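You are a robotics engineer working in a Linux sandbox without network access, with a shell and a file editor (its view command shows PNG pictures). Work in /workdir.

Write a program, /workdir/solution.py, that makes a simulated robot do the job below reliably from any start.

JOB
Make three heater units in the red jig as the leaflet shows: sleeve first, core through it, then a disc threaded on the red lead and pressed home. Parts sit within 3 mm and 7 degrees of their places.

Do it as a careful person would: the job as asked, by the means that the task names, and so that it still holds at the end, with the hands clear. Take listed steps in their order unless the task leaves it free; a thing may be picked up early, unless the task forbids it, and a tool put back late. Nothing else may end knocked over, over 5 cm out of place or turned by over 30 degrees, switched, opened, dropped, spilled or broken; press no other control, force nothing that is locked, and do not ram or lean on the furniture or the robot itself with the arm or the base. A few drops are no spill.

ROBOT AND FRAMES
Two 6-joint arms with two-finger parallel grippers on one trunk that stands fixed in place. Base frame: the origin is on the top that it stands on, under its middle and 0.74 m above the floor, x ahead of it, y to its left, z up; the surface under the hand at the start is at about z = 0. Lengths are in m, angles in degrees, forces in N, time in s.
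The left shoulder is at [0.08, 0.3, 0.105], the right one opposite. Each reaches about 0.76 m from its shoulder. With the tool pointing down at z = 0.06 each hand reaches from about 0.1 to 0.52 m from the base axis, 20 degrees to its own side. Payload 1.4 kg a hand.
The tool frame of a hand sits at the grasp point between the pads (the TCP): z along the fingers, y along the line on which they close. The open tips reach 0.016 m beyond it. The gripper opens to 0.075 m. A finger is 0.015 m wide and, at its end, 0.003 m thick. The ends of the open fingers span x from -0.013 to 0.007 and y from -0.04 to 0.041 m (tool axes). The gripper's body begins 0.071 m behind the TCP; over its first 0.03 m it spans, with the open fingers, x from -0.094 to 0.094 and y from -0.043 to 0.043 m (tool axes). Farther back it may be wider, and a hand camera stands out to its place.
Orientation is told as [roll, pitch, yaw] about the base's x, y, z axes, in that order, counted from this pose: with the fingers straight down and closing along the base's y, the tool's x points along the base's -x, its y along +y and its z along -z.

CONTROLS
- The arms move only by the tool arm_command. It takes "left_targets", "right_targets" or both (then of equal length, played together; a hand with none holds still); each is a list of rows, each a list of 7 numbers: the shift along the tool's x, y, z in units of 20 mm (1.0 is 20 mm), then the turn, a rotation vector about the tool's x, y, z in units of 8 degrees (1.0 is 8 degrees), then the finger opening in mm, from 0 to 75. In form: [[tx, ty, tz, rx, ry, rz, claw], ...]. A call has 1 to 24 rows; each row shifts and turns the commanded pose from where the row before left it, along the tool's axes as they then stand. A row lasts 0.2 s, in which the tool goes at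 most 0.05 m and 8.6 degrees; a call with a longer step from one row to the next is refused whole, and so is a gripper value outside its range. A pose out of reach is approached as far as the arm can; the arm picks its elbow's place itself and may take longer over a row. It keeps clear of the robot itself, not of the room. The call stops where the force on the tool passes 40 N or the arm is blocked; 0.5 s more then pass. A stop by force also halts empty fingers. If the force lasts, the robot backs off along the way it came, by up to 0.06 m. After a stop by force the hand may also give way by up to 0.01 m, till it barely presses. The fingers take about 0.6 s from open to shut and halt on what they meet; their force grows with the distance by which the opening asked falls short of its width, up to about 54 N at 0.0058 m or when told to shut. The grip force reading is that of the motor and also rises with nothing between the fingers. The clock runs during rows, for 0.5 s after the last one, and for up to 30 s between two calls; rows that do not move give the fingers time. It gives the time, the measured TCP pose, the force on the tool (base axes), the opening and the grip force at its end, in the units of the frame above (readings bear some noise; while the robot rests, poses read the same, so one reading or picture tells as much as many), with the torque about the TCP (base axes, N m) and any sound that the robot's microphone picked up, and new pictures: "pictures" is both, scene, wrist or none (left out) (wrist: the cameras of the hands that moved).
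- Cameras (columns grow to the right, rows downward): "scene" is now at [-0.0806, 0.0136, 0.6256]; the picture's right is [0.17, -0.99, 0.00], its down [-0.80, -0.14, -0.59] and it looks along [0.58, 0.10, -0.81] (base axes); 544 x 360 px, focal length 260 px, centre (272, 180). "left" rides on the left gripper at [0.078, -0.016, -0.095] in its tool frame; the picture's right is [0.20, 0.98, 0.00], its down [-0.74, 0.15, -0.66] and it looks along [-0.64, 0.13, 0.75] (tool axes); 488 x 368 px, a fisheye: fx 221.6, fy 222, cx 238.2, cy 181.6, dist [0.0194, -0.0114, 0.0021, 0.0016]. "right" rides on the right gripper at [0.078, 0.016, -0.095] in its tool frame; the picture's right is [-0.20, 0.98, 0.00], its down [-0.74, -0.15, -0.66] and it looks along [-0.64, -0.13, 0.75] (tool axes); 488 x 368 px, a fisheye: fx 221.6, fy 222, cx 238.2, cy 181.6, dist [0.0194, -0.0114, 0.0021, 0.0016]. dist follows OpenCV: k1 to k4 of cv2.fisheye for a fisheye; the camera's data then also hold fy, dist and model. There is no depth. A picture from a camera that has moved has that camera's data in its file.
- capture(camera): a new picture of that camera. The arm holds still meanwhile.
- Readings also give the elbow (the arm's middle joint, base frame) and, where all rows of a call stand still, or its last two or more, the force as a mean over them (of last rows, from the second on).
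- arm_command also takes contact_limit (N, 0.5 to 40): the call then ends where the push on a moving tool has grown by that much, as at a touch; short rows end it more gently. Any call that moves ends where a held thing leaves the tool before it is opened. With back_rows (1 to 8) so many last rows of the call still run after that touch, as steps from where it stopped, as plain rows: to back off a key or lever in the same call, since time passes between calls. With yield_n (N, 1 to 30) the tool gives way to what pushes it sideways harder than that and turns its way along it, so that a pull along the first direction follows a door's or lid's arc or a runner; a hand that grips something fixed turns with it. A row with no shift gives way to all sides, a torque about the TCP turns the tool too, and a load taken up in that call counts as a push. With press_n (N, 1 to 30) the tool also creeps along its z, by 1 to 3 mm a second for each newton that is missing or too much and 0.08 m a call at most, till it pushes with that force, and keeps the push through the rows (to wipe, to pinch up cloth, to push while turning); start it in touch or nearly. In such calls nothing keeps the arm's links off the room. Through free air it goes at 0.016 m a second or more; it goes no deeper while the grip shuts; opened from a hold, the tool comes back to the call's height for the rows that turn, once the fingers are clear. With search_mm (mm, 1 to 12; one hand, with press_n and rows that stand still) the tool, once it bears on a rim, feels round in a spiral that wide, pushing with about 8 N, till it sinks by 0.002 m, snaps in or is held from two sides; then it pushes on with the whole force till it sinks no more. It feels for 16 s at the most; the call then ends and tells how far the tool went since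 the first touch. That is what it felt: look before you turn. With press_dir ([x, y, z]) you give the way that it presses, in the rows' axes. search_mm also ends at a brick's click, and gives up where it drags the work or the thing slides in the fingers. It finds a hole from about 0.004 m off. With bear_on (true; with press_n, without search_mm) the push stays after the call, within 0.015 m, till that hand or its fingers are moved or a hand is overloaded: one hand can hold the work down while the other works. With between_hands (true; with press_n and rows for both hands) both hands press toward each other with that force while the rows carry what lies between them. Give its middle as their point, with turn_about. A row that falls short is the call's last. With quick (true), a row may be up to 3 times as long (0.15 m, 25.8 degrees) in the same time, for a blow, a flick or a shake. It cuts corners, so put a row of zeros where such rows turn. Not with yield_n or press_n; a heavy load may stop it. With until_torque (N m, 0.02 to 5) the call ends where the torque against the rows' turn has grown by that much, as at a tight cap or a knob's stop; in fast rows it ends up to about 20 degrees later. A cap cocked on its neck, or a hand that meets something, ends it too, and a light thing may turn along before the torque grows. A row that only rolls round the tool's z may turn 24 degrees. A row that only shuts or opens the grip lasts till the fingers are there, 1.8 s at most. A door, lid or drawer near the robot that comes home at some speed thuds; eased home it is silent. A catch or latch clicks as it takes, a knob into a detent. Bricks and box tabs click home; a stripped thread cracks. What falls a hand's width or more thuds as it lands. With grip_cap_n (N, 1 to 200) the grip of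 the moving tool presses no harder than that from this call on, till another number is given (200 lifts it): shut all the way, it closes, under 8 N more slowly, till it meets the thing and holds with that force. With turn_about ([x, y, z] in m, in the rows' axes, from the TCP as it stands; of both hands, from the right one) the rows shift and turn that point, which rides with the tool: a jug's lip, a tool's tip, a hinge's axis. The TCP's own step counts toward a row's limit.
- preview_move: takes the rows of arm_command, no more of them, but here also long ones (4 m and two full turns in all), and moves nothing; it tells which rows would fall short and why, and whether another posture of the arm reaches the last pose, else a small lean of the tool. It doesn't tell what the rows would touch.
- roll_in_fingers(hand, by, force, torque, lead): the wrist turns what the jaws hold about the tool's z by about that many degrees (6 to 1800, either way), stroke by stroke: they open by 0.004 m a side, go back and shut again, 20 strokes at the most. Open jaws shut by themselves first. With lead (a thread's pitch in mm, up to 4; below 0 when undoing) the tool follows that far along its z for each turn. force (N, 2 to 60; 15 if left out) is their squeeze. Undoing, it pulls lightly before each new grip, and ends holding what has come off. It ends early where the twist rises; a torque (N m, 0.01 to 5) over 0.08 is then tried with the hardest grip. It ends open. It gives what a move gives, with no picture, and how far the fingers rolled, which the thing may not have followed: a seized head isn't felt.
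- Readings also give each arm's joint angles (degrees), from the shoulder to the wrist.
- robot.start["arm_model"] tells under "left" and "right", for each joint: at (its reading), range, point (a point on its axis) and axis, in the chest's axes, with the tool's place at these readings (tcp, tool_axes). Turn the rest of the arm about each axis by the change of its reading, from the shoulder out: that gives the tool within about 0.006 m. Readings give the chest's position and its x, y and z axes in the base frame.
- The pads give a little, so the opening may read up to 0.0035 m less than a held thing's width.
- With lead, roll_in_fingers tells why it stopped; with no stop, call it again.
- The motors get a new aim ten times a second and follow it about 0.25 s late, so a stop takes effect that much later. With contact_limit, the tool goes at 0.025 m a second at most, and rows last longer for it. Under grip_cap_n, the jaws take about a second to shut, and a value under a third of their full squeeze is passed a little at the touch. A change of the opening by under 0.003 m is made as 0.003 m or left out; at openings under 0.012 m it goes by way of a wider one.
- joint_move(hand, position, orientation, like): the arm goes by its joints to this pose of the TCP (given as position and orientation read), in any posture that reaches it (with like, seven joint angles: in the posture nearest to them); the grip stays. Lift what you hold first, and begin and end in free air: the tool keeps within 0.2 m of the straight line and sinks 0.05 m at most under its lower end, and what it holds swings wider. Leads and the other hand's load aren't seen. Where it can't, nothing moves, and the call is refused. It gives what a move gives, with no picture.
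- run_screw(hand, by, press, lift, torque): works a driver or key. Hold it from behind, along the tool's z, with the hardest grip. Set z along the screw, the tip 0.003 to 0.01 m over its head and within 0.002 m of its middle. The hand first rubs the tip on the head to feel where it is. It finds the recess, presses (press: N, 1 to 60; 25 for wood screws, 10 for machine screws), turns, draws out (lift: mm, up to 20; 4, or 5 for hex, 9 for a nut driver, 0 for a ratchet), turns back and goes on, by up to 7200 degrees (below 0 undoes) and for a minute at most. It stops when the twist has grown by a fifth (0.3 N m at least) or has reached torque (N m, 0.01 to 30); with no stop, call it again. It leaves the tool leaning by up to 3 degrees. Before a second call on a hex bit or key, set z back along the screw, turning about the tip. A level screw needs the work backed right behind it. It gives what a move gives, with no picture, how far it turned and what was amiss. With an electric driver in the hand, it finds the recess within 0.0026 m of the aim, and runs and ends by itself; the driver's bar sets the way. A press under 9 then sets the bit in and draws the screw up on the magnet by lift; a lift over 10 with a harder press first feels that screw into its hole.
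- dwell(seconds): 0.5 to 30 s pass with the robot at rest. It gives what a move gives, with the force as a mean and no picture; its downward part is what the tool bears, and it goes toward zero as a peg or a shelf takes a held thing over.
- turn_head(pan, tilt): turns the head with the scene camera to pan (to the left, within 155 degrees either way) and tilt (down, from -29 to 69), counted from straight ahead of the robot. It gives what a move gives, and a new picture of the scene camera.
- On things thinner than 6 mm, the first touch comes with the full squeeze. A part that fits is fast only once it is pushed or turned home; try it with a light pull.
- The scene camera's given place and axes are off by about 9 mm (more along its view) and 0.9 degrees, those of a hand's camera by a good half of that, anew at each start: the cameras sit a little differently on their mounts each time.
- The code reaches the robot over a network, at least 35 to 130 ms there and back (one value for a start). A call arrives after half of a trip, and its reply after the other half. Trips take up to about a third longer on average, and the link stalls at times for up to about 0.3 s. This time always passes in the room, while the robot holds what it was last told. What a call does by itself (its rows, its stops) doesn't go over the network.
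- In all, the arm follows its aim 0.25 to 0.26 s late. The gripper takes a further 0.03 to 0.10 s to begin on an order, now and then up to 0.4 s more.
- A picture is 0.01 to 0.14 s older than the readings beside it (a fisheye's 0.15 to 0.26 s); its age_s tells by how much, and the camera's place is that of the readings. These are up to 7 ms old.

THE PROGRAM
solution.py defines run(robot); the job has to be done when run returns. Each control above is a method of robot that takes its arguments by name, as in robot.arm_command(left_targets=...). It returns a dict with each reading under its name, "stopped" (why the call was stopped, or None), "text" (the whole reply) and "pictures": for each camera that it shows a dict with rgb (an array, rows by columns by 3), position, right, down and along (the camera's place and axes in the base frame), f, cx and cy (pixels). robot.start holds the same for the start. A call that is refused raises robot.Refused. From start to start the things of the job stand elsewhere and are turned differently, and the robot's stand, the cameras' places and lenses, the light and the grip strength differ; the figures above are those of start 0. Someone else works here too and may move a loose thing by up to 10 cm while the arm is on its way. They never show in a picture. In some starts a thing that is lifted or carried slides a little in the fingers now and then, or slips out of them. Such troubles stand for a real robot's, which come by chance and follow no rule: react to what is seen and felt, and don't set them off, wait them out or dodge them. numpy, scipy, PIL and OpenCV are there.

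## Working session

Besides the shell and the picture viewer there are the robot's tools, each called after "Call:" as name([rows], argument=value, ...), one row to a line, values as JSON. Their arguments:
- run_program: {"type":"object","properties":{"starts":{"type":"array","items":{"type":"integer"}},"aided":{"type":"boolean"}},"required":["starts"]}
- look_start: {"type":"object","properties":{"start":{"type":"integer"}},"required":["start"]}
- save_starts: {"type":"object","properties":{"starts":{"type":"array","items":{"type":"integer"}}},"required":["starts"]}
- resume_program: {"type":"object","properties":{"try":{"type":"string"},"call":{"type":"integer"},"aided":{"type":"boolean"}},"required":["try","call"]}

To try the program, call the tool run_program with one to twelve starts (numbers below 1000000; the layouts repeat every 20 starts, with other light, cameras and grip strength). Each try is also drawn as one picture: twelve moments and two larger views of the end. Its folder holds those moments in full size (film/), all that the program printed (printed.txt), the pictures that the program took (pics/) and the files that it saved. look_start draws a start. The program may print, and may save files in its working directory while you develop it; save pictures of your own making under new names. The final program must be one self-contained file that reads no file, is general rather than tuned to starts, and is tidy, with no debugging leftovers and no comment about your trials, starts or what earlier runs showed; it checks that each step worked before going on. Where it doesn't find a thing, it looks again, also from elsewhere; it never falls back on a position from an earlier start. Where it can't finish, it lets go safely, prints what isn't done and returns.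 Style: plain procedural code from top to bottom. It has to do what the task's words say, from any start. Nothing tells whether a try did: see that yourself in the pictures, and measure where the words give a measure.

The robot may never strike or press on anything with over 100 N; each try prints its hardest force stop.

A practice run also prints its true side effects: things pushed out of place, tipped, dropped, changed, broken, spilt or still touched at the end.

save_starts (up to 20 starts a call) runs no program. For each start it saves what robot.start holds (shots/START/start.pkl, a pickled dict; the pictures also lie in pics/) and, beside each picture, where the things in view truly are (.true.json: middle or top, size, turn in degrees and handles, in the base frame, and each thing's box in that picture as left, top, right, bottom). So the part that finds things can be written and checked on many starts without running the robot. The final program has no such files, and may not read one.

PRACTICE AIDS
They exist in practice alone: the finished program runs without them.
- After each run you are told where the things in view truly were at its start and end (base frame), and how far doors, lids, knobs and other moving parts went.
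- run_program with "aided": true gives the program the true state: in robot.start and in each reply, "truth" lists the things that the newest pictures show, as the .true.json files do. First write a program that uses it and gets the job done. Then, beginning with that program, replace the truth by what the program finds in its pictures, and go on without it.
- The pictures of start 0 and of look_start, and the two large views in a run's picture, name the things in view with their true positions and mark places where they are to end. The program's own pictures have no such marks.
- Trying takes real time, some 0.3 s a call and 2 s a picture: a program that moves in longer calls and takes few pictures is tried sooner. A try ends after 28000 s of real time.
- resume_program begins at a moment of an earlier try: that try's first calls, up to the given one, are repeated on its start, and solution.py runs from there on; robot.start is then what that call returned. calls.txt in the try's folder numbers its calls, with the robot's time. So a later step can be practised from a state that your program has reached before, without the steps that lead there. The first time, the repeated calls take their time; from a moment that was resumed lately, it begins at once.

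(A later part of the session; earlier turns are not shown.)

```bash
cd /workdir/dev; cat src/e_parts.py src/f_plan.py src/g_survey.py
```

```text
# ---------------------------------------------------------------- the parts' outlines
# A part's frame lies at its lower end, with z along its axis.

def tube(eye, radius, low, high, count, mix, ends):
    """Silhouette of an upright cylinder seen from above, with its lower and upper ends or without."""
    facing = bearing(eye)
    parts = [flanks(eye, radius, low + 0.5 * MM, high - 0.5 * MM, count, mix)]
    count = int(5 + 1500 * radius)
    if "lower" in ends:
        parts.append(arc(radius, low, facing - 65, facing + 65, count, mix))
    if "upper" in ends:
        parts.append(arc(radius, high, facing + 105, facing + 255, count, mix))
    return np.vstack(parts)


def sleeve_shape(sunk):
    def shape(view, eye):
        facing = bearing(eye)
        if view.get("over") == "jig":
            return np.vstack([tube(eye, SLEEVE_RADIUS, sunk, SLEEVE_LENGTH, 10, -REDDER, []),
                              arc(2.5 * MM, SLEEVE_LENGTH - 0.3 * MM, facing + 135, facing + 225, 9, -REDDER)])
        return np.vstack([tube(eye, SLEEVE_RADIUS, sunk, SLEEVE_LENGTH, 8, PALER, ["upper"]),
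                          arc(SLEEVE_RADIUS, SLEEVE_LENGTH, facing - 60, facing + 60, 7, PALER)])
    return shape


def collar_outline(eye):
    corners = CORNERS * COLLAR_WIDTH / 2
    low, high = PIN_LENGTH * UP, (PIN_LENGTH + COLLAR_HEIGHT) * UP
    ahead = np.roll(corners, -1, axis=0)
    facing = (unit(eye - low - corners) * unit(corners + ahead)).sum(axis=1)
    parts = []
    for k, (a, b) in enumerate(zip(corners, ahead)):
        inset = 0.1 * (b - a)
        if not 0 < facing[k] < 0.25:
            parts.append(line(a + inset + high, b - inset + high, 6, PALER))
        if facing[k] > 0:
            parts.append(line(a + inset + low, b - inset + low, 6, ANY_CHANGE))
        if (facing[k] > 0) != (facing[k - 3] > 0):
            parts.append(line(*((b + low, b + high) if facing[k] > 0 else (b + high, b + low)), 5, ANY_CHANGE))
    return np.vstack(parts)


def core_shape(sunk):
    def shape(view, eye):
        parts = [collar_outline(eye),
                 tube(eye, LEAD_RADIUS, PIN_LENGTH + COLLAR_HEIGHT + 6 * MM, LEAD_END, 12, REDDER, []),
                 arc(0.3 * MM, LEAD_END, bearing(eye) + 150, bearing(eye) + 210, 4, REDDER)]
        if sunk < PIN_LENGTH - 10 * MM:
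            parts.append(tube(eye, PIN_RADIUS, max(sunk, 4 * MM), PIN_LENGTH - 5 * MM, 10, ANY_CHANGE, []))
        return np.vstack(parts)
    return shape


def disc_shape(sunk):
    def shape(view, eye):
        facing = bearing(eye)
        return np.vstack([tube(eye, DISC_RADIUS, sunk, DISC_HEIGHT, 3, ANY_CHANGE, ["lower", "upper"]),
                          arc(DISC_RADIUS, DISC_HEIGHT, facing - 65, facing + 65, 16, BRIGHTER)])
    return shape


def end_shape(kind):
    """The lower end of a sleeve or core against the red jig. Blur makes it look a little short."""
    sizes = {"sleeve": (3.0, 1.5, 14.0, 2.5, 0.3), "core": (1.65, 4.0, 22.0, 0.5, 1.4)}
    radius, low, high, blunt, short = MM * np.array(sizes[kind])

    def shape(view, eye):
        return np.vstack([flanks(eye, radius, low, high, 8, -REDDER),
                          arc(blunt, short, bearing(eye) - 45, bearing(eye) + 45, 8, -REDDER)])
    return shape


def see_lean(view, kind, part, likely):
    """The angle by which a held part leans about its lower end, from the edges that show between the fingers."""
    eye = apply(inverse(part), view["eye"][:3, 3])
    if kind == "sleeve":
        outline = arc(SLEEVE_RADIUS, SLEEVE_LENGTH, bearing(eye) + 140, bearing(eye) + 220, 8, -PALER)
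    else:
        near, across = np.array([np.sign(eye[0]) * COLLAR_WIDTH / 2, 0, 0]), np.array([0, 3 * MM, 0])
        edges = PIN_LENGTH * UP + near, (PIN_LENGTH + COLLAR_HEIGHT) * UP - near
        outline = np.vstack([line(edge - across, edge + across, 7, ANY_CHANGE) for edge in edges])
    angles = np.r_[0.0, np.arange(-30, 30.1, 0.5)]
    unmasked = dict(view, clear=np.ones_like(view["clear"]), slopes={})
    scores = rough_scores(unmasked, part @ frame(about_y(angles)), outline, 0.8, 4.0)
    return angles[np.argmax(scores - 0.02 * (angles - likely) ** 2)]


def see_part(view, kind, guess, doubt, sunk=0.0, pivot=0.0):
    """Fits a part that stands this deep in its hole and may tip about a point this high on it."""
    shape = {"sleeve": sleeve_shape, "core": core_shape, "disc": disc_shape}[kind](sunk)
    raised = lambda view, eye: shape(view, eye + pivot * UP) - np.r_[pivot * UP, np.zeros(6)]
    blurs = (4, 2, 1.5, 1) if doubt[:3].max() > 2 * MM else (2, 1.5, 1)
    pose, report = fit([view], raised, guess @ frame(None, pivot * UP), doubt, blurs=blurs)
    return pose @ frame(None, -pivot * UP), report


def spot_discs(view, centre, span, height):
    """Discs that lie near centre, with their lower faces at about this height."""
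    white, places = plan_view(view, colour_maps(view)["white"], height + DISC_HEIGHT, centre, span, 2 * MM)
    radius = np.hypot(*np.mgrid[-12:13, -12:13]) * 2 * MM
    inner, ring = radius < DISC_RADIUS - 2 * MM, (radius > DISC_RADIUS + 5 * MM) & (radius < 0.024)
    scores = cv2.filter2D(white, -1, inner / inner.sum() - ring / ring.sum())
    discs = []
    for place in places[(scores == ndimage.maximum_filter(scores, 13)) & (scores > 0.4)]:
        if any(np.linalg.norm((place - disc[:3, 3])[:2]) < 0.018 for disc in discs):
            continue
        pose, report = see_part(view, "disc", frame(None, place - DISC_HEIGHT * UP), spread((4, 4, 2.5), 1))
        if report["share"] > 0.65 and report["seen"] > 0.6:
            discs.append(pose)
    return discs

# ---------------------------------------------------------------- choosing a grip

# The hand in the tool frame: as points of fingers, body and camera, and as balls (place and radius).
HAND_POINTS = MM * np.vstack([
    [[x, side * y, z] for side in (-1, 1) for x, y, z in (
        (6, 19, 10), (6, 24, -10), (-28, 19, -10), (6, 33, -32), (-45, 22, -30), (6, 43, -55), (-55, 36, -55))],
    list(itertools.product((-50, -25, 0, 25, 50), (-50, -25, 0, 25, 50), (-71,))),
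    list(itertools.product((64, 94), (-30, 0, 30), (-78, -112)))])
HAND_BALLS = MM * np.array([[20, 0, -125, 36], [-19, 0, -54, 49], [-44.5, 0, -166, 60]])


def grip_pose(kind, place, yaw, lean):
    """The tool's pose that holds an upright part whose lower end is at place."""
    axes = hand_axes(yaw, lean)
    fingertip = place + KINDS[kind]["grip"] * UP - about_z(yaw)[..., 0] * 5 * MM * (1 - lean / 45)
    return frame(axes, fingertip - axes @ (FINGER[0] * [1, 0, 1]))


def socket(name, index, height=0.0):
    """The pose of a hole of the jig or of a holder, this high above the block's top."""
    pitch = JIG_PITCH if name == "jig" else HOLDER_PITCH
    return PLACES[name] @ frame(None, [(index - 1) * pitch, 0.0, height])


def gap_to_robot(hand, poses):
    """How far the hand stays from its own arm, from the other one and from the scene camera's pole."""
    balls = np.vstack([HAND_BALLS, np.r_[HANDS[hand]["mount"][:3, 3], 0.023]])
    centres = apply(poses, balls[:, :3])
    _, shoulder, elbow = arm_shape(hand, poses)
    other = HANDS[hand]["base"] * [1, -1, 1]
    gaps = []
    for foot, head, radius in ((shoulder * [1, 1, 0], shoulder, 0.04), (shoulder, elbow, 0.03),
                               (other, other + 0.4 * UP, 0.05), (0 * UP, 0.6 * UP, 0.035)):
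        offsets, length = centres - foot[..., None, :], (head - foot)[..., None, :]
        share = np.clip((offsets * length).sum(-1) / (length ** 2).sum(-1), 0, 1)
        gaps.append((np.linalg.norm(offsets - share[..., None] * length, axis=-1) - balls[:, 3]).min(-1) - radius)
    return np.min(gaps, axis=0)


def gap_to_parts(poses, place):
    """How far the hand stays from the tops of the standing parts, other than the one at place."""
    tops = [apply(pose, CORE_LENGTH * UP) for pose in STOCK["core"]]
    tops += [apply(pose, SLEEVE_LENGTH * UP) for pose in STOCK["sleeve"]]
    tops += [socket("jig", k, (0.0, 0.014, 0.057, 0.057)[count])[:3, 3] for k, count in enumerate(UNITS)]
    tops = np.array([top for top in tops if np.linalg.norm((top - place)[:2]) > 0.02])
    offsets = apply(poses, HAND_POINTS)[:, :, None] - tops
    return np.hypot(np.linalg.norm(offsets[..., :2], axis=-1), 1.5 * np.maximum(offsets[..., 2], 0)).min(axis=(1, 2))


def gap_at_tips(poses, place):
    """How far the open fingertips stay from the edges of the blocks and from the discs other than at place."""
    tips = apply(poses, MM * np.array([[x, y, z] for y in (-23, 23) for x, z in ((6, 16), (-16, 4))]))
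    gaps = [np.abs((np.abs(apply(inverse(PLACES[name]), tips))[..., :2] - np.array(size[:2]) / 2).max(-1)) - 6 * MM
            for name, size in BLOCKS.items()]
    gaps += [np.linalg.norm((tips - disc[:3, 3])[..., :2], axis=-1) - DISC_RADIUS
             for disc in STOCK["disc"] if np.linalg.norm((disc[:3, 3] - place)[:2]) > 0.02]
    return np.min(gaps, axis=(0, 2))


def stand_costs(hand, poses, place, lift):
    """How awkward each of these poses is for holding a part at place and for raising it from there."""
    aims = as_command(hand, poses)
    every = np.array([poses, aims, shifted(aims, lift * UP)])
    room = arm_shape(hand, every[1:])[0].min(axis=0)
    robot_gap, part_gap = gap_to_robot(hand, every).min(axis=0), gap_to_parts(poses, place)
    twist = wrapped(bearing(poses[:, :3, 1]) - 90 - bearing(place - HANDS[hand]["base"]))
    costs = (np.maximum(0, 14 - room) ** 2 / 20 + (twist / 60) ** 2
             + (np.maximum(0, 0.030 - robot_gap) / (6 * MM)) ** 2 + np.maximum(0, 0.032 - part_gap) / (1.5 * MM)
             + 100.0 * ((room < 2) | (robot_gap < 3 * MM) | (part_gap < 0.016)))
    for other, pose in TROUBLES:
        alike = (poses[:, :3, :3] * pose[:3, :3]).sum(axis=(1, 2)) > 1 + 2 * np.cos(np.radians(22))
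        costs += 5.0 * (other == hand) * alike * (apart(poses, pose) < 0.025)
    return costs


def best_stand(hand, kind, pose, lean, block, lift):
    """The best yaw for holding a part that stands at pose on this block, and its cost."""
    turns = np.arange(-180.0, 180.0, 10.0)
    yaws = bearing(pose[:3, 0]) + turns
    poses = grip_pose(kind, pose[:3, 3], yaws, lean)
    costs = stand_costs(hand, poses, pose[:3, 3], lift)
    if block in PLACES:
        costs += 2.0 * np.cos(np.radians(yaws - bearing(PLACES[block][:3, 0]))) ** 2
    else:
        costs += np.maximum(0, 0.012 - gap_at_tips(poses, pose[:3, 3])) / (1.5 * MM)
    if kind == "core":
        costs += np.minimum((wrapped(turns, 90) / 15) ** 2, 3 if block == "jig" else np.inf)
    return yaws[np.argmin(costs)], costs.min()


def plan_grip(kind, holes):
    """Shares the parts in stock out among the holes. Returns the grip for the most awkward pair, or None."""
    facts, best = KINDS[kind], {}
    for hand, lean in itertools.product(HANDS, range(0, 46, 5)):
        picks = [best_stand(hand, kind, source, lean, kind + " holder", facts["lift"]) for source in STOCK[kind]]
        sets = [best_stand(hand, kind, socket("jig", hole, facts["seat"]), lean, "jig", facts["depth"] + 0.02)
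                for hole in holes]
        for i, j in itertools.product(range(len(picks)), range(len(sets))):
            cost = picks[i][1] + sets[j][1] + ((lean - 18) / 12) ** 2 + 0.5 * (not HANDS[hand]["busy"])
            if (i, j) not in best or cost < best[i, j]["cost"]:
                best[i, j] = {"cost": cost, "hand": hand, "lean": lean, "pick": picks[i][0], "set": sets[j][0],
                              "hole": holes[j], "source": STOCK[kind][i]}
    costs = np.reshape([grip["cost"] for grip in best.values()], (-1, len(holes)))
    grips = [best[pair] for pair in zip(*linear_sum_assignment(costs)) if best[pair]["cost"] < 100]
    return max(grips, key=lambda grip: grip["cost"], default=None)
# ---------------------------------------------------------------- finding things

def use(hand):
    """Sends the other hand to rest on its own side, so that this one has the table to itself."""
    for other, state in HANDS.items():
        if other != hand and state["busy"]:
            near = np.linalg.norm((PLACES["jig"][:3, 3] - state["base"])[:2])
            yaw = np.sign(state["base"][1]) * np.interp(near, (0.15, 0.35), (70, 30))
            travel(other, frame(hand_axes(yaw, 20), state["base"] + about_z(yaw) @ [0.27, 0.0, 0.16]))
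        state["busy"] = other == hand


def nearer_hand(place):
    return min(HANDS, key=lambda hand: abs(np.linalg.norm((place - HANDS[hand]["base"])[:2]) - 0.28))


def look_down_on(hand, place, turn=0.0):
    """A picture from high above the place."""
    use(hand)
    out = (place - HANDS[hand]["base"]) * [1, 1, 0]
    far = np.clip(np.linalg.norm(out) - 0.03, 0.2, 0.46)
    lean = np.interp(np.linalg.norm(out) - far, (-0.08, 0.03, 0.2), (0, 18, 35))
    travel(hand, frame(hand_axes(bearing(out) + turn, lean), HANDS[hand]["base"] + far * unit(out) + 0.14 * UP))
    return look(hand)


def overview():
    """The rough places of the blocks in the scene picture. The holders look alike from there."""
    view, centre = take_picture("scene"), np.array([0.3, 0.12, 0.0])
    places = {name: spot_block(view, name, centre, 0.45)[0] for name in ("jig", "tray")}
    first = spot_block(view, "sleeve holder", centre, 0.45)[0][:3, 3]
    second = spot_block(view, "sleeve holder", centre, 0.45, [first])[0][:3, 3]
    for name, place in zip(("sleeve holder", "core holder"), sorted((first, second), key=lambda p: p[0])):
        places[name] = spot_block(view, name, place, 0.02)[0]
    return places


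def survey(hand, name):
    """Looks for a block from above, round where it was last seen. Returns the picture, or None."""
    others = [PLACES[other][:3, 3] for other in BLOCKS if other != name]
    for count, turn in enumerate((0, 35, -35, 0, 35)):
        if count == 3:
            use(None)
            PLACES[name] = overview()[name]
        view = look_down_on(hand, PLACES[name][:3, 3], turn)
        pose, score = spot_block(view, name, PLACES[name][:3, 3], 0.13, others)
        if score < 0.3:
            continue
        moved = apart(pose, PLACES[name])
        PLACES[name] = pose @ frame(about_z(0 if pose[:3, 0] @ PLACES[name][:3, 0] > 0 else 180))
        if moved < 0.05 and (name == "tray" or sight_block(hand, view, name)):
            return view
    return None


def in_holder(view, kind, index):
    """The pose of the part in this hole of its holder, or None if the hole is empty."""
    name = kind + " holder"
    sunk = BLOCKS[name][3] - FLOOR
    doubt = spread((0.8, 0.8, 0.3), (1.5, 1.5, 12 if kind == "core" else 1))
    pose, report = see_part(view, kind, socket(name, index, -sunk), doubt, sunk + MM)
    return pose if report["share"] > 0.45 else None


def take_stock(kind, hand=None):
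    """Finds the parts of this kind that are still to be fitted."""
    name = "tray" if kind == "disc" else kind + " holder"
    view = survey(hand or nearer_hand(PLACES[name][:3, 3]), name)
    if view is None:
        STOCK[kind] = []
    elif kind == "disc":
        STOCK[kind] = spot_discs(view, PLACES[name][:3, 3], 0.14, FLOOR)
    else:
        STOCK[kind] = [pose for pose in (in_holder(view, kind, k) for k in range(3)) if pose is not None]


def find_things():
    """The first look round. Each hand sees a block, which also tells it which way is up."""
    PLACES.update(overview())
    survey("left", "jig")
    for _ in range(2):
        take_stock("sleeve", "right")
        take_stock("core")
        if STOCK["sleeve"] or STOCK["core"]:
            return
        PLACES["sleeve holder"], PLACES["core holder"] = PLACES["core holder"], PLACES["sleeve holder"]
```

```bash
cd /workdir/dev; cat src/h_pick.py src/i_set.py src/k_run.py; cat debug.py
```

```text
# ---------------------------------------------------------------- taking a part

def at_source(kind, grip, part, height=0.0):
    return grip_pose(kind, part[:3, 3] + height * UP, grip["pick"], grip["lean"])


def at_seat(kind, grip):
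    return grip_pose(kind, socket("jig", grip["hole"], KINDS[kind]["seat"])[:3, 3], grip["set"], grip["lean"])


def can_reach(hand, pose):
    use(hand)
    aim, goal = HANDS[hand]["aim"], as_command(hand, pose)
    rows = rows_between(aim, route(hand, aim, goal)[:-1] + [goal], HANDS[hand]["opening"], 10.0)
    return "every row is in reach" in LINK["robot"].preview_move(**{hand + "_targets": rows})["text"]


def choose_grip(kind, holes):
    """The best way of bringing a part in stock to one of these holes that the arm can really do."""
    for _ in range(8):
        grip = plan_grip(kind, holes)
        if grip is None:
            return None
        stands = at_source(kind, grip, grip["source"]), at_seat(kind, grip)
        refused = [(grip["hand"], pose) for pose in stands if not can_reach(grip["hand"], pose)]
        if not refused:
            return grip
        TROUBLES.extend(refused)
    return None


def reach_into_holder(kind, grip):
    """Brings the open fingers round a part in its holder. Returns the part's pose, or None if it is gone."""
    hand, name = grip["hand"], kind + " holder"
    index = min(range(3), key=lambda k: apart(socket(name, k), grip["source"]))
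    view = look(hand)
    part = in_holder(view, kind, index) if sight_block(hand, view, name) else None
    if part is None or apart(part, grip["source"]) > 0.035:
        return None
    inside = inverse(PLACES[name]) @ part
    move(hand, within_reach(hand, at_source(kind, grip, part, KINDS[kind]["hover"])))
    for height in (0.012, 0.0, 0.0, 0.0):
        if not settle(hand, at_source(kind, grip, part, height), within=0.8 * MM):
            return None
        if not sight_block(hand, look(hand), name, close=True):
            return None
        part = PLACES[name] @ inside
        miss = np.linalg.norm((at_source(kind, grip, part) - tool_pose(hand))[:3, 3])
        if miss < 1.3 * MM:
            break
    return part if miss < 3 * MM else None


def reach_round_disc(kind, grip):
    """Brings the open fingers round a disc. A light touch on what it lies on tells its height."""
    hand, source = grip["hand"], grip["source"]
    discs = [disc for disc in spot_discs(look(hand), source[:3, 3], 0.06, source[2, 3]) if apart(disc, source) < 0.03]
    if not discs:
        return None
    part = min(discs, key=lambda disc: apart(disc, source))
    settle(hand, at_source(kind, grip, part, 0.018), within=MM)
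    part, report = see_part(look(hand), kind, part, spread((2, 2, 1), 0.7))
    if report["share"] < 0.5:
        return None
    settle(hand, at_source(kind, grip, part, 0.012), within=MM)
    if not lower(hand, 0.03, 2 * MM):
        return None
    view = look(hand)
    part = along_ray(view, part, apply(view["tool"], FINGER[0] * [1, 0, 1])[2])
    for doubt in (spread((3, 3, 0.05), 0.5), spread((1.5, 1.5, 0.05), 0.5)):
        part, report = see_part(view, kind, frame(None, part[:3, 3]), doubt)
        if report["share"] < 0.5:
            return None
        settle(hand, at_source(kind, grip, part), within=0.6 * MM)
        view = look(hand)
    return part


def along_ray(view, pose, height):
    """The pose, slid along the camera's line of sight to this height."""
    ray = pose[:3, 3] - view["eye"][:3, 3]
    return shifted(pose, ray * (height - pose[2, 3]) / ray[2])


def holding(hand, kind):
    width = KINDS[kind]["width"]
    return max(width - 4.5 * MM, 2.5 * MM) < LINK["reply"][hand + "_opening"] < width + 2 * MM


def pinch_height(kind):
    return KINDS[kind]["grip"] + 4 * MM


def between_pads(kind, pose):
    """A part's pose in the tool frame once the pads have centred and straightened it."""
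    pinch = pinch_height(kind)
    axis = unit(pose[:3, 2] * [1, 0, 1])
    turn = np.c_[np.cross([0, 1, 0], axis), [0, 1, 0], axis]
    return frame(turn, apply(pose, pinch * UP) * [1, 0, 1] - pinch * axis)


def pick(kind, grip):
    """Takes the part and lifts it. Returns its pose in the tool frame, or None."""
    hand, facts = grip["hand"], KINDS[kind]
    if not travel(hand, at_source(kind, grip, grip["source"], facts["hover"]), opening=facts["opening"]):
        return None
    part = (reach_round_disc if kind == "disc" else reach_into_holder)(kind, grip)
    if part is None:
        return None
    held = between_pads(kind, inverse(tool_pose(hand)) @ part)
    set_fingers(hand, 0.0)
    if holding(hand, kind):
        rise(hand, facts["lift"])
    if not holding(hand, kind):
        set_fingers(hand, facts["opening"])
        return None
    STOCK[kind] = [pose for pose in STOCK[kind] if pose is not grip["source"]]
    grip["source"] = part
    return held
# ---------------------------------------------------------------- fitting a part

# Where each try aims, ahead of and beside the place that the camera gives, in units of the part's play.
TRIES = np.array([[0, 0, 0], [0, 0, 0], [-1, 0, 0], [1, 0, 0], [0, 1, 0], [0, -1, 0], [-2, 0, 0], [2, 0, 0]])


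def see_seated(view, kind, hole, slack=0.2):
    """Fits a part at its seat in the jig, with this much doubt in mm about its height."""
    seat = KINDS[kind]["seat"]
    sunk = {"sleeve": MM - seat, "core": PIN_LENGTH, "disc": 0.0}[kind]
    lean = 2.5 if kind == "disc" else 1.2
    doubt = spread((0.5, 0.5, slack), (lean, lean, 12 if kind == "core" else 1))
    guess = socket("jig", hole, seat) @ frame(about_z(TURNS.get(hole, 0.0)))
    return see_part(view, kind, guess, doubt, sunk, pivot=-seat)


def find_mouth(view, kind, hole):
    """Where the part's lower end has to go in, in the jig's frame."""
    mouth = socket("jig", hole, KINDS[kind]["seat"] + KINDS[kind]["depth"])[:3, 3]
    if kind != "sleeve":
        below, length = ("sleeve", SLEEVE_LENGTH) if kind == "core" else ("core", CORE_LENGTH)
        pose, report = see_seated(view, below, hole)
        if report["share"] > 0.5:
            mouth = apply(pose, length * UP)
    return apply(inverse(PLACES["jig"]), mouth)


def over(grip, held, place, by=0.0):
    """The tool's pose that holds the part upright with its lower end at this place of the jig, plus by."""
    axes = hand_axes(grip["set"], grip["lean"])
    turn = turn_onto(axes @ held[:3, 2], UP) @ axes
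    return frame(turn, apply(PLACES["jig"], place) + by - turn @ held[:3, 3])


def look_at_jig(hand):
    view = look(hand)
    sight_block(hand, view, "jig", close=True)
    return view


def see_held_disc(view, held):
    """The disc's pose in the tool frame as this picture shows it."""
    pose, report = see_part(view, "disc", view["tool"] @ held, spread((0.4, 0.6, 2), (1.5, 6, 1)), pivot=5 * MM)
    return inverse(view["tool"]) @ pose if report["share"] > 0.5 else held


def see_touching(view, kind, held):
    """The pose in the tool frame of a sleeve or core whose lower end touches the jig's top."""
    part = view["tool"] @ held
    seen, report = fit([view], end_shape(kind), part, spread((0.01, 1.2, 4), (1, 0.01, 0.01)), blurs=(3, 2, 1.5, 1))
    if report["share"] < 0.45:
        return held
    found = frame(part[:3, :3], along_ray(view, seen, PLACES["jig"][2, 3] - 0.3 * MM)[:3, 3])
    pinch = apply(inverse(found) @ part, pinch_height(kind) * UP)
    swung = pinch[0] - np.clip(pinch[0], -5 * MM, 5 * MM)
    lean = see_lean(view, kind, found, np.degrees(np.arctan2(swung, pinch[2])))
    if abs(lean) > (5.0 if kind == "sleeve" else 2.0):
        found = found @ frame(about_y(lean))
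    return inverse(view["tool"]) @ found


def feel_held(kind, grip, held, mouth):
    """Touches a sleeve or core down beside its hole. There one picture tells just where its end is."""
    hand, aside = grip["hand"], PLACES["jig"][:3, :3].T @ about_z(grip["set"])[:, 1]
    spot = (mouth + 0.013 * aside * (-1 if aside @ mouth > 0 else 1)) * [1, 1, 0]
    move(hand, over(grip, held, spot, (mouth[2] + 0.010) * UP), stride=0.012)
    move(hand, over(grip, held, spot, 0.007 * UP), stride=0.008)
    if lower(hand, 0.018):
        held = see_touching(look_at_jig(hand), kind, held)
    rise(hand, mouth[2] + 0.010)
    return held


def insert(kind, grip, held, mouth, offset):
    """One try at the mouth. Returns the height over the jig's top that the part's lower end gets down to."""
    hand = grip["hand"]
    move(hand, over(grip, held, mouth, offset + 0.010 * UP), stride=0.012)
    for gap in (0.005, 0.003, 0.003, 0.003):
        settle(hand, over(grip, held, mouth, offset + gap * UP))
        look_at_jig(hand)
        if gap < 0.004 and apart(tool_pose(hand), over(grip, held, mouth, offset)) < 0.6 * MM:
            break
    if not lower(hand, 0.009, limit=5.0):
        lower(hand, KINDS[kind]["depth"], 2.5 * MM, 8.0)
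    return apply(inverse(PLACES["jig"]) @ look_at_jig(hand)["tool"], held[:3, 3])[2]


def hover(grip, held, mouth):
    """Holds the part well above the mouth until two pictures agree on the jig. Returns the last one, or None."""
    hand = grip["hand"]
    for _ in range(4):
        before, view = PLACES["jig"], look(hand)
        if sight_block(hand, view, "jig") and np.linalg.norm((PLACES["jig"] - before)[:3, 3]) < 3 * MM:
            return view
        settle(hand, within_reach(hand, over(grip, held, mouth, 0.025 * UP)), within=2 * MM)
    return None


def press_home(hand):
    """Pushes the held disc down its lead. Returns True once it has snapped home."""
    for _ in range(12):
        if "snap" in LINK["heard"] or not command(hand, [shifted(HANDS[hand]["aim"], -2 * MM * UP)]):
            break
    return "snap" in LINK["heard"]


def set_in(kind, grip, held):
    """Puts the held part into its place. Returns True once it has gone all the way home."""
    hand, hole, facts = grip["hand"], grip["hole"], KINDS[kind]
    mouth = apply(inverse(PLACES["jig"]), socket("jig", hole, facts["seat"] + facts["depth"])[:3, 3])
    travel(hand, over(grip, held, mouth, 0.032 * UP))
    LINK["heard"] = ""
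    for offset in facts["play"] * TRIES:
        view = hover(grip, held, mouth)
        if view is None or not holding(hand, kind):
            return False
        mouth = find_mouth(view, kind, hole)
        held = see_held_disc(view, held) if kind == "disc" else feel_held(kind, grip, held, mouth)
        height = insert(kind, grip, held, mouth, about_z(grip["set"]) @ offset)
        if kind == "disc" and ("snap" in LINK["heard"] or height < facts["seat"] + 0.010 and press_home(hand)):
            return True
        if kind != "disc" and height < facts["seat"] + 0.006 and holding(hand, kind):
            return True
        rise(hand, mouth[2] - height + 0.028)
    return False


def let_go(hand, kind):
    move(hand, tool_pose(hand))
    set_fingers(hand, KINDS[kind]["opening"])
    rise(hand, 0.06)


def put_back(kind, grip):
    """Sets a part that won't go in down where it came from."""
    hand = grip["hand"]
    travel(hand, at_source(kind, grip, grip["source"], KINDS[kind]["hover"]))
    settle(hand, at_source(kind, grip, grip["source"], KINDS[kind]["lift"]))
    lower(hand, KINDS[kind]["lift"] + 0.01)


def is_seated(hand, kind, hole):
    """Looks whether the part sits at its place, from where the hand is and then from two other sides."""
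    for turn in (None, 30, -30):
        view = look(hand) if turn is None else look_down_on(hand, socket("jig", hole)[:3, 3], turn)
        if sight_block(hand, view, "jig"):
            pose, report = see_seated(view, kind, hole, 0.2 if kind == "disc" else 1.5)
            seat = socket("jig", hole, KINDS[kind]["seat"])
            if report["share"] > 0.65 and abs(pose - seat)[2, 3] < 2 * MM and apart(pose, seat) < 5 * MM:
                return True
    return False
# ---------------------------------------------------------------- the job

def add_part(kind, holes):
    """Fetches one part and fits it at one of these holes. Returns False if there is none to be had."""
    if not STOCK[kind]:
        take_stock(kind)
    grip = choose_grip(kind, holes)
    if grip is None:
        return False
    hand = grip["hand"]
    held = pick(kind, grip)
    if held is None:
        TROUBLES.append((hand, at_source(kind, grip, grip["source"])))
        STOCK[kind] = []
        return True
    home = set_in(kind, grip, held)
    if kind == "core":
        TURNS[grip["hole"]] = grip["set"] - bearing(PLACES["jig"][:3, 0])
    if not home and holding(hand, kind):
        TROUBLES.append((hand, at_seat(kind, grip)))
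        put_back(kind, grip)
    let_go(hand, kind)
    if is_seated(hand, kind, grip["hole"]):
        UNITS[grip["hole"]] += 1
    else:
        STOCK[kind] = []
    return True


def run(robot):
    LINK.update(robot=robot, reply=robot.start, heard="")
    UNITS[:], TROUBLES[:] = [0, 0, 0], []
    STOCK.update(sleeve=[], core=[], disc=[])
    for hand, side in (("left", 1), ("right", -1)):
        HANDS[hand] = {"base": np.array([0.06, 0.3 * side, 0.0]), "aim": reading(hand), "busy": True,
                       "opening": 0.075, "tilt": np.eye(3), "lag": np.zeros(3),
                       "mount": inverse(reading(hand)) @ take_picture(hand)["eye"]}
    for hand in HANDS:
        find_mount(hand)
    find_things()
    for count, kind in enumerate(KINDS):
        for _ in range(8):
            holes = [hole for hole in range(3) if UNITS[hole] == count]
            if not holes or not add_part(kind, holes):
                break
    use(None)
    print("units", UNITS)


# ================================================================ DEBUG
import os, pickle, time, traceback, sys
np.set_printoptions(precision=2, suppress=True, linewidth=250)
_D = dict(depth=0, calls=0, fits=[], pics={}, out=None, t=0.0, pic=None)
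def _f(x):
    if isinstance(x, np.ndarray) and x.shape == (4, 4):
        z = x[:3, 2]
        return '<%.1f %.1f %.1f|y%.1f z%.1f,%.1f>' % (*x[:3, 3] * 1e3, bearing(x[:3, 0]), *np.degrees(np.arcsin(np.clip(z[:2], -1, 1))))
    if isinstance(x, dict):
        if 'rgb' in x: return 'pic%s' % x.get('n')
        return '{' + ' '.join('%s:%s' % (k, _f(v)) for k, v in x.items() if k != 'doubt') + '}'
    if isinstance(x, (list, tuple)): return '[' + ' '.join(map(_f, x[:8])) + ']'
    if isinstance(x, (float, np.floating)): return '%.4g' % x
    if callable(x): return x.__qualname__.split('.')[0]
    return str(x)
def say(*a):
    _D['out'].write('%3d %5.1f %s%s\n' % (_D['calls'], _D['t'], '  ' * _D['depth'], ' '.join(map(_f, a)))); _D['out'].flush()
class _Robot:
    def __init__(s, r): s.r = r; s.start = r.start; s.Refused = r.Refused
    def __getattr__(s, n):
        def call(**k):
            r = getattr(s.r, n)(**k)
            if n != 'preview_move': _D['calls'] += 1; _D['t'] = r.get('time', _D['t'])
            elif 'every row' not in r['text']: say('PREVIEW', r['text'][:140])
            if n == 'capture': r['pictures'][k['camera']]['n'] = _D['calls']; c = _D.setdefault('caps', {}); c[_D['calls']] = len(c)
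            if n not in ('capture', 'preview_move'):
                extra = [l for l in r['text'].split('\n') if not l.startswith(('left_', 'right_', 'left joints allow', 'right joints allow', 'time', 'chest', 'head', 'truth'))]
                extra = ' '.join(extra).strip()
                if extra or r.get('stopped'): say('!!', n, r.get('stopped'), extra[:400])
                if VERBOSE:
                    h = 'left' if 'left_targets' in k else 'right'
                    say('.', h, len(k.get(h + '_targets', [])), 'lag', (np.array(r[h + '_position']) - HANDS[h]['aim'][:3, 3]) * 1e3, r[h + '_force'], r[h + '_opening'], r[h + '_grip_force'])
            if 'truth' in r: _D.setdefault('truth', {})[_D['calls']] = r['truth']
            return r
        return call
def _trace(name):
    f = globals()[name]
    def g(*a, **k):
        say('>', name, *a); _D['depth'] += 1
        try: r = f(*a, **k)
        finally: _D['depth'] -= 1
        if r is not None: say('<', name, r)
        return r
    globals()[name] = g
_fit = fit
def fit(views, shape, guess, doubt, *a, **k):
    pose, rep = _fit(views, shape, guess, doubt, *a, **k)
    v = views[0]
    o = shape(v, apply(inverse(pose), v['eye'][:3, 3])); px, n, seen = outline_pixels(v, pose, o)
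    _D.setdefault('poses', []).append((v.get('n'), _D.get('kind'), guess, pose, rep['share']))
    _D['fits'].append((v.get('n'), _f(shape), px.astype(np.float32), seen, rep['share']))
    st = step_of(inverse(guess) @ pose)
    say('fit', v, _D.pop('kind', None) or shape, 'step', st[:3] * 1e3, np.degrees(st[3:]), 'sh %.2f seen %.2f sw %.2f sc %.0f' % (rep['share'], rep['seen'], rep['swell'], rep['score']))
    return pose, rep
_see = see_part
def see_part(view, kind, *a, **k):
    _D['kind'] = kind
    return _see(view, kind, *a, **k)
_sight = sight_block
def sight_block(hand, view, name, *a, **k):
    r = _sight(hand, view, name, *a, **k)
    _D['pics'][view['n']].update(eye=view['eye'], tool=view['tool'], places=dict(PLACES), over=view.get('over'))
    return r
_look = look
def look(hand):
    v = _look(hand)
    _D['pics'][v['n']] = dict({k: x for k, x in v.items() if k not in ('image', 'slopes', 'rgb', 'clear')}, hand=hand, opening=LINK['reply'][hand + '_opening'], places=dict(PLACES))
    return v
VERBOSE = True
_held = see_held_disc
def see_held_disc(view, held):
    r = _held(view, held); d = inverse(held) @ r
    say('HOLD disc', 'd', d[:3, 3] * 1e3, np.degrees(step_of(d)[3:]), TRUE('disc', view))
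    return r
def TRUE(kind, view=None):
    n = max(_D['pics']); tool = _D['pics'][n]['tool']; ts = [t for t in _D.get('truth', {}).get(n, []) if t['name'].endswith(kind)]
    if not ts: return ''
    t = min(ts, key=lambda t: np.linalg.norm(np.array(t['centre']) - tool[:3, 3]))
    return 'true %s z%d tilt %d' % (np.round(np.array(t['centre'][:2]) * 1e3), round(t['foot_top_z'][0] * 1e3), t['tilt'])
_chk = feel_held
def feel_held(kind, grip, held, mouth):
    r = _chk(kind, grip, held, mouth); d = inverse(held) @ r
    say('HOLD', kind, 'd', d[:3, 3] * 1e3, np.degrees(step_of(d)[3:]), 'mouth', mouth * 1e3, TRUE(kind))
    return r
_ins = insert
def insert(kind, grip, held, mouth, offset):
    r = _ins(kind, grip, held, mouth, offset)
    say('INSERT', kind, 'offset', offset * 1e3, 'above seat %.1f' % ((r - KINDS[kind]['seat']) * 1e3), 'lean', grip['lean'], 'miss', (apply(tool_pose(grip['hand']), held[:3, 3]) - apply(PLACES['jig'], mouth))[:2] * 1e3, 'F', force_on(grip['hand']), TRUE(kind))
    return r
_spot = spot_block
def spot_block(view, name, *a, **k):
    r = _spot(view, name, *a, **k)
    if 'dist' not in view or a[1] > 0.1: say('spot', name, r)
    return r
for _n in 'find_mount survey take_stock choose_grip pick set_in press_home is_seated recover inspect find_stray put_back'.split():
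    if _n in globals(): _trace(_n)
_run = run
def run(robot):
    _D['out'] = open('log.txt', 'w'); t = time.process_time()
    try: _run(_Robot(robot))
    except Exception:
        say(traceback.format_exc()); print(traceback.format_exc()[-1200:])
    finally:
        say('END', PLACES, [np.degrees(Rotation.from_matrix(h['tilt']).as_rotvec()) for h in HANDS.values()])
        print('calls', _D['calls'], 'time', _D['t'], 'cpu %.0f' % (time.process_time() - t))
        pickle.dump({k: _D.get(k) for k in ('fits', 'pics', 'truth', 'caps', 'poses')}, open('dbg.pkl', 'wb'))
```

```bash
cd /workdir/dev; for f in sm.sh lr.sh t_over.py off.py sub.py show.py crop.py; do echo "== $f"; cat $f; done
```

```text
== sm.sh
#!/bin/bash
# sm.sh RUN... : short summary
for r in "$@"; do echo == $r; grep -E "HOLD|INSERT|!!|PREVIEW|> (put_back|find_stray)|Error|< (pick|set_in|is_seated|press_home|choose_grip|survey) (False|None)" /workdir/runs/$r/log.txt | grep -v "None *stops so far" | grep -v "None *heard: snap" | sed 's/source:.*//; s/  */ /g; s/offset \[0. 0. 0.\] //; s/\(\.[0-9]\)[0-9]/\1/g' | cut -c1-${W:-135} | head -${N:-40}; done
== lr.sh
#!/bin/bash
# lr.sh RUN a b [width] : log lines of these calls
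awk -v a=$2 -v b=$3 '$1>=a && $1<=b' /workdir/runs/$1/log.txt | grep -v "None *stops so far" | sed 's/source:.*//; s/  */ /g; s/block_shape step/B/' | cut -c1-${4:-130}
== t_over.py
from off import *
import json,os,sys
def scene(f):
    j=json.load(open(f[:-4]+'.json'));j={k:np.array(v) if isinstance(v,list) else v for k,v in j.items()}
    return make_view(dict(j,rgb=cv2.imread(f)[:,:,::-1].copy()))
def truth(r):
    D=pickle.load(open(f'/workdir/runs/{r}/dbg.pkl','rb'));out={}
    for n in sorted(D['truth']):
        for t in D['truth'][n]: out.setdefault(t['name'].replace('shallow disc ',''),np.array(t['centre']))
    out['jig']=np.median([v['places']['jig'][:3,3] for v in D['pics'].values() if v.get('over')=='jig'],axis=0)
    return out
RUNS=sorted(d for d in os.listdir('/workdir/runs') if d[:3] in('016','017','018'))
if __name__=='__main__':
  for r in RUNS:
    T=truth(r);s=r[4:].ljust(8);centre=np.array([0.3,0.12,0])
    for f in sorted(glob.glob(f'/workdir/runs/{r}/pics/*scene.png'))[:2]:
        v=scene(f)
        for name in('jig','tray'):
            p,sc=spot_block(v,name,centre,0.45);s+=' %.2f/%3.0f'%(sc,1e3*np.linalg.norm((p[:3,3]-T[name])[:2]))
        av=[]
        for k in range(3):
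            p,sc=spot_block(v,'sleeve holder',centre,0.45,av);av.append(p[:3,3]);s+=' %.2f/%3.0f'%(sc,min(1e3*np.linalg.norm((p[:3,3]-T[n])[:2]) for n in('sleeve holder','core holder')))
        s+=' |'
    print(s)
== off.py
import glob,pickle,time
from lg import *
for f in sorted(glob.glob('/workdir/dev/src/*.py')): exec(compile(open(f).read(),f,'exec'))
np.set_printoptions(precision=2,suppress=True,linewidth=200)
def overlay(view,items,centre=None,half=40,scale=5):
    im=np.ascontiguousarray(view['rgb'][:,:,::-1]).copy()
    if centre is None: x0,y0=0,0
    else:
        x0=int(np.clip(centre[0]-half,0,im.shape[1]-2*half));y0=int(np.clip(centre[1]-half,0,im.shape[0]-2*half));im=im[y0:y0+2*half,x0:x0+2*half]
    im=cv2.resize(im,None,fx=scale,fy=scale,interpolation=cv2.INTER_CUBIC)
    for shape,pose,col in items:
        o=shape(view,apply(inverse(pose),view['eye'][:3,3]));px,n,seen=outline_pixels(view,pose,o)
        for p,s in zip(px,seen):
            q=(p-[x0,y0]+0.5)*scale-0.5
            if np.abs(q).max()<5000: cv2.circle(im,tuple(np.round(q*16).astype(int).tolist()),16 if scale>1.6 else 8,col if s else (255,0,255),-1,cv2.LINE_AA,4)
    return im
def relook(reply,hand):
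    global take_picture
    LINK['reply']=reply
    take_picture=lambda c: make_view(reply['pictures'][c])
    return look(hand)
class Run:
    def __init__(s,n):
        s.d=sorted(glob.glob(f'/workdir/runs/{n}')+glob.glob(f'/workdir/runs/{n}_*'))[0];s.D=pickle.load(open(s.d+'/dbg.pkl','rb'))
        f=sorted(glob.glob(s.d+'/pics/*.png'),key=lambda f:(int(f.split('/')[-1].split('_')[0]),f));s.files=[x for x in f if not x.split('/')[-1].startswith('000_')]
    def view(s,n):
        p=s.D['pics'][n];v=make_view(dict(p,rgb=cv2.imread(s.files[s.D['caps'][n]])[:,:,::-1].copy()));v['eye']=p['eye'];v.pop('maps',0)
        for side in(-1,1):
            c=finger_corners(side,p['opening']);hide(v,v['tool'],c[[0,1,2,4,6]]);hide(v,v['tool'],c[2:])
        PLACES.update(p['places']);h=p['hand'];HANDS.setdefault(h,dict(base=np.array([0.06,0.3 if h=='left' else -0.3,0]),tilt=np.eye(3)))
        return v
def rep_(t,P,r): print(t,P[:3,3]*1e3,'yaw %.1f'%bearing(P[:3,0]),'tilt',np.degrees(P[:2,2]),'sh %.2f seen %.2f sw %.2f sc %.0f'%(r['share'],r['seen'],r['swell'],r['score']))
== sub.py
def sub(f,a,b):
    f='/workdir/dev/'+f;s=open(f).read();assert s.count(a)==1,(f,a,s.count(a));open(f,'w').write(s.replace(a,b))
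def cut(f,a,b,new):
    "replace from the start of a up to the start of b (None: end)"
    f='/workdir/dev/'+f;s=open(f).read();assert s.count(a)==1,(f,a,s.count(a));i=s.index(a);j=len(s) if b is None else s.index(b,i);open(f,'w').write(s[:i]+new+s[j:])
== show.py
"""show.py RUN cols scale half|0 n... : pictures with fit overlays; half>0 crops round the last part fitted"""
import sys,glob,pickle,cv2,numpy as np
from mont import mont
run,cols,scale,half=sys.argv[1],int(sys.argv[2]),float(sys.argv[3]),int(sys.argv[4])
d=sorted(glob.glob(f'/workdir/runs/{run}')+glob.glob(f'/workdir/runs/{run}_*'))[0];D=pickle.load(open(d+'/dbg.pkl','rb'))
files=sorted(glob.glob(d+'/pics/*.png'),key=lambda f:(int(f.split('/')[-1].split('_')[0]),f))
files=[f for f in files if not f.split('/')[-1].startswith('000_')]
caps=D.get('caps') or {}
ims=[];labs=[]
for a in sys.argv[5:]:
    raw=a.endswith('r');n=int(a.rstrip('r'))
    im=cv2.imread(files[caps[n]]);fits=[f for f in D['fits'] if f[0]==n]
    x0=y0=0
    if half:
        parts=[f for f in fits if 'block' not in f[1]]
        c=(parts[-1][2].max(0)+parts[-1][2].min(0))/2 if parts else (240,150)
        x0=int(np.clip(c[0]-half,0,im.shape[1]-2*half));y0=int(np.clip(c[1]-half,0,im.shape[0]-2*half));im=im[y0:y0+2*half,x0:x0+2*half]
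    im=cv2.resize(im,None,fx=scale,fy=scale,interpolation=cv2.INTER_CUBIC)
    for _,name,px,seen,share in ([] if raw else fits):
        for p,s in zip(px,seen):
            q=(p-[x0,y0]+0.5)*scale-0.5
            if np.abs(q).max()<5000: cv2.circle(im,tuple(np.round(q*16).astype(int).tolist()),16 if scale>1.6 else 6,(255,0,255) if not s else (0,255,255) if 'block' in name else (0,255,0),-1,cv2.LINE_AA,4)
    ims.append(im);labs.append(a)
mont(ims,'/workdir/v/a.png',cols,1,labs)
== crop.py
"""crop.py cols scale x0 y0 x1 y1 gamma RUN:n ..."""
import sys
from off import *
from mont import mont
cols,scale=int(sys.argv[1]),float(sys.argv[2]);x0,y0,x1,y1=map(int,sys.argv[3:7]);g=float(sys.argv[7]);ims=[];Rs={}
for a in sys.argv[8:]:
    r,n=a.split(':');R=Rs.setdefault(r,None) or Run(r);Rs[r]=R
    im=cv2.imread(R.files[R.D['caps'][int(n)]])[y0:y1,x0:x1]
    im=(255*(im/255.)**g).astype(np.uint8)
    ims.append(cv2.resize(im,None,fx=scale,fy=scale,interpolation=cv2.INTER_CUBIC))
mont(ims,'/workdir/v/a.png',cols,1,sys.argv[8:])
```

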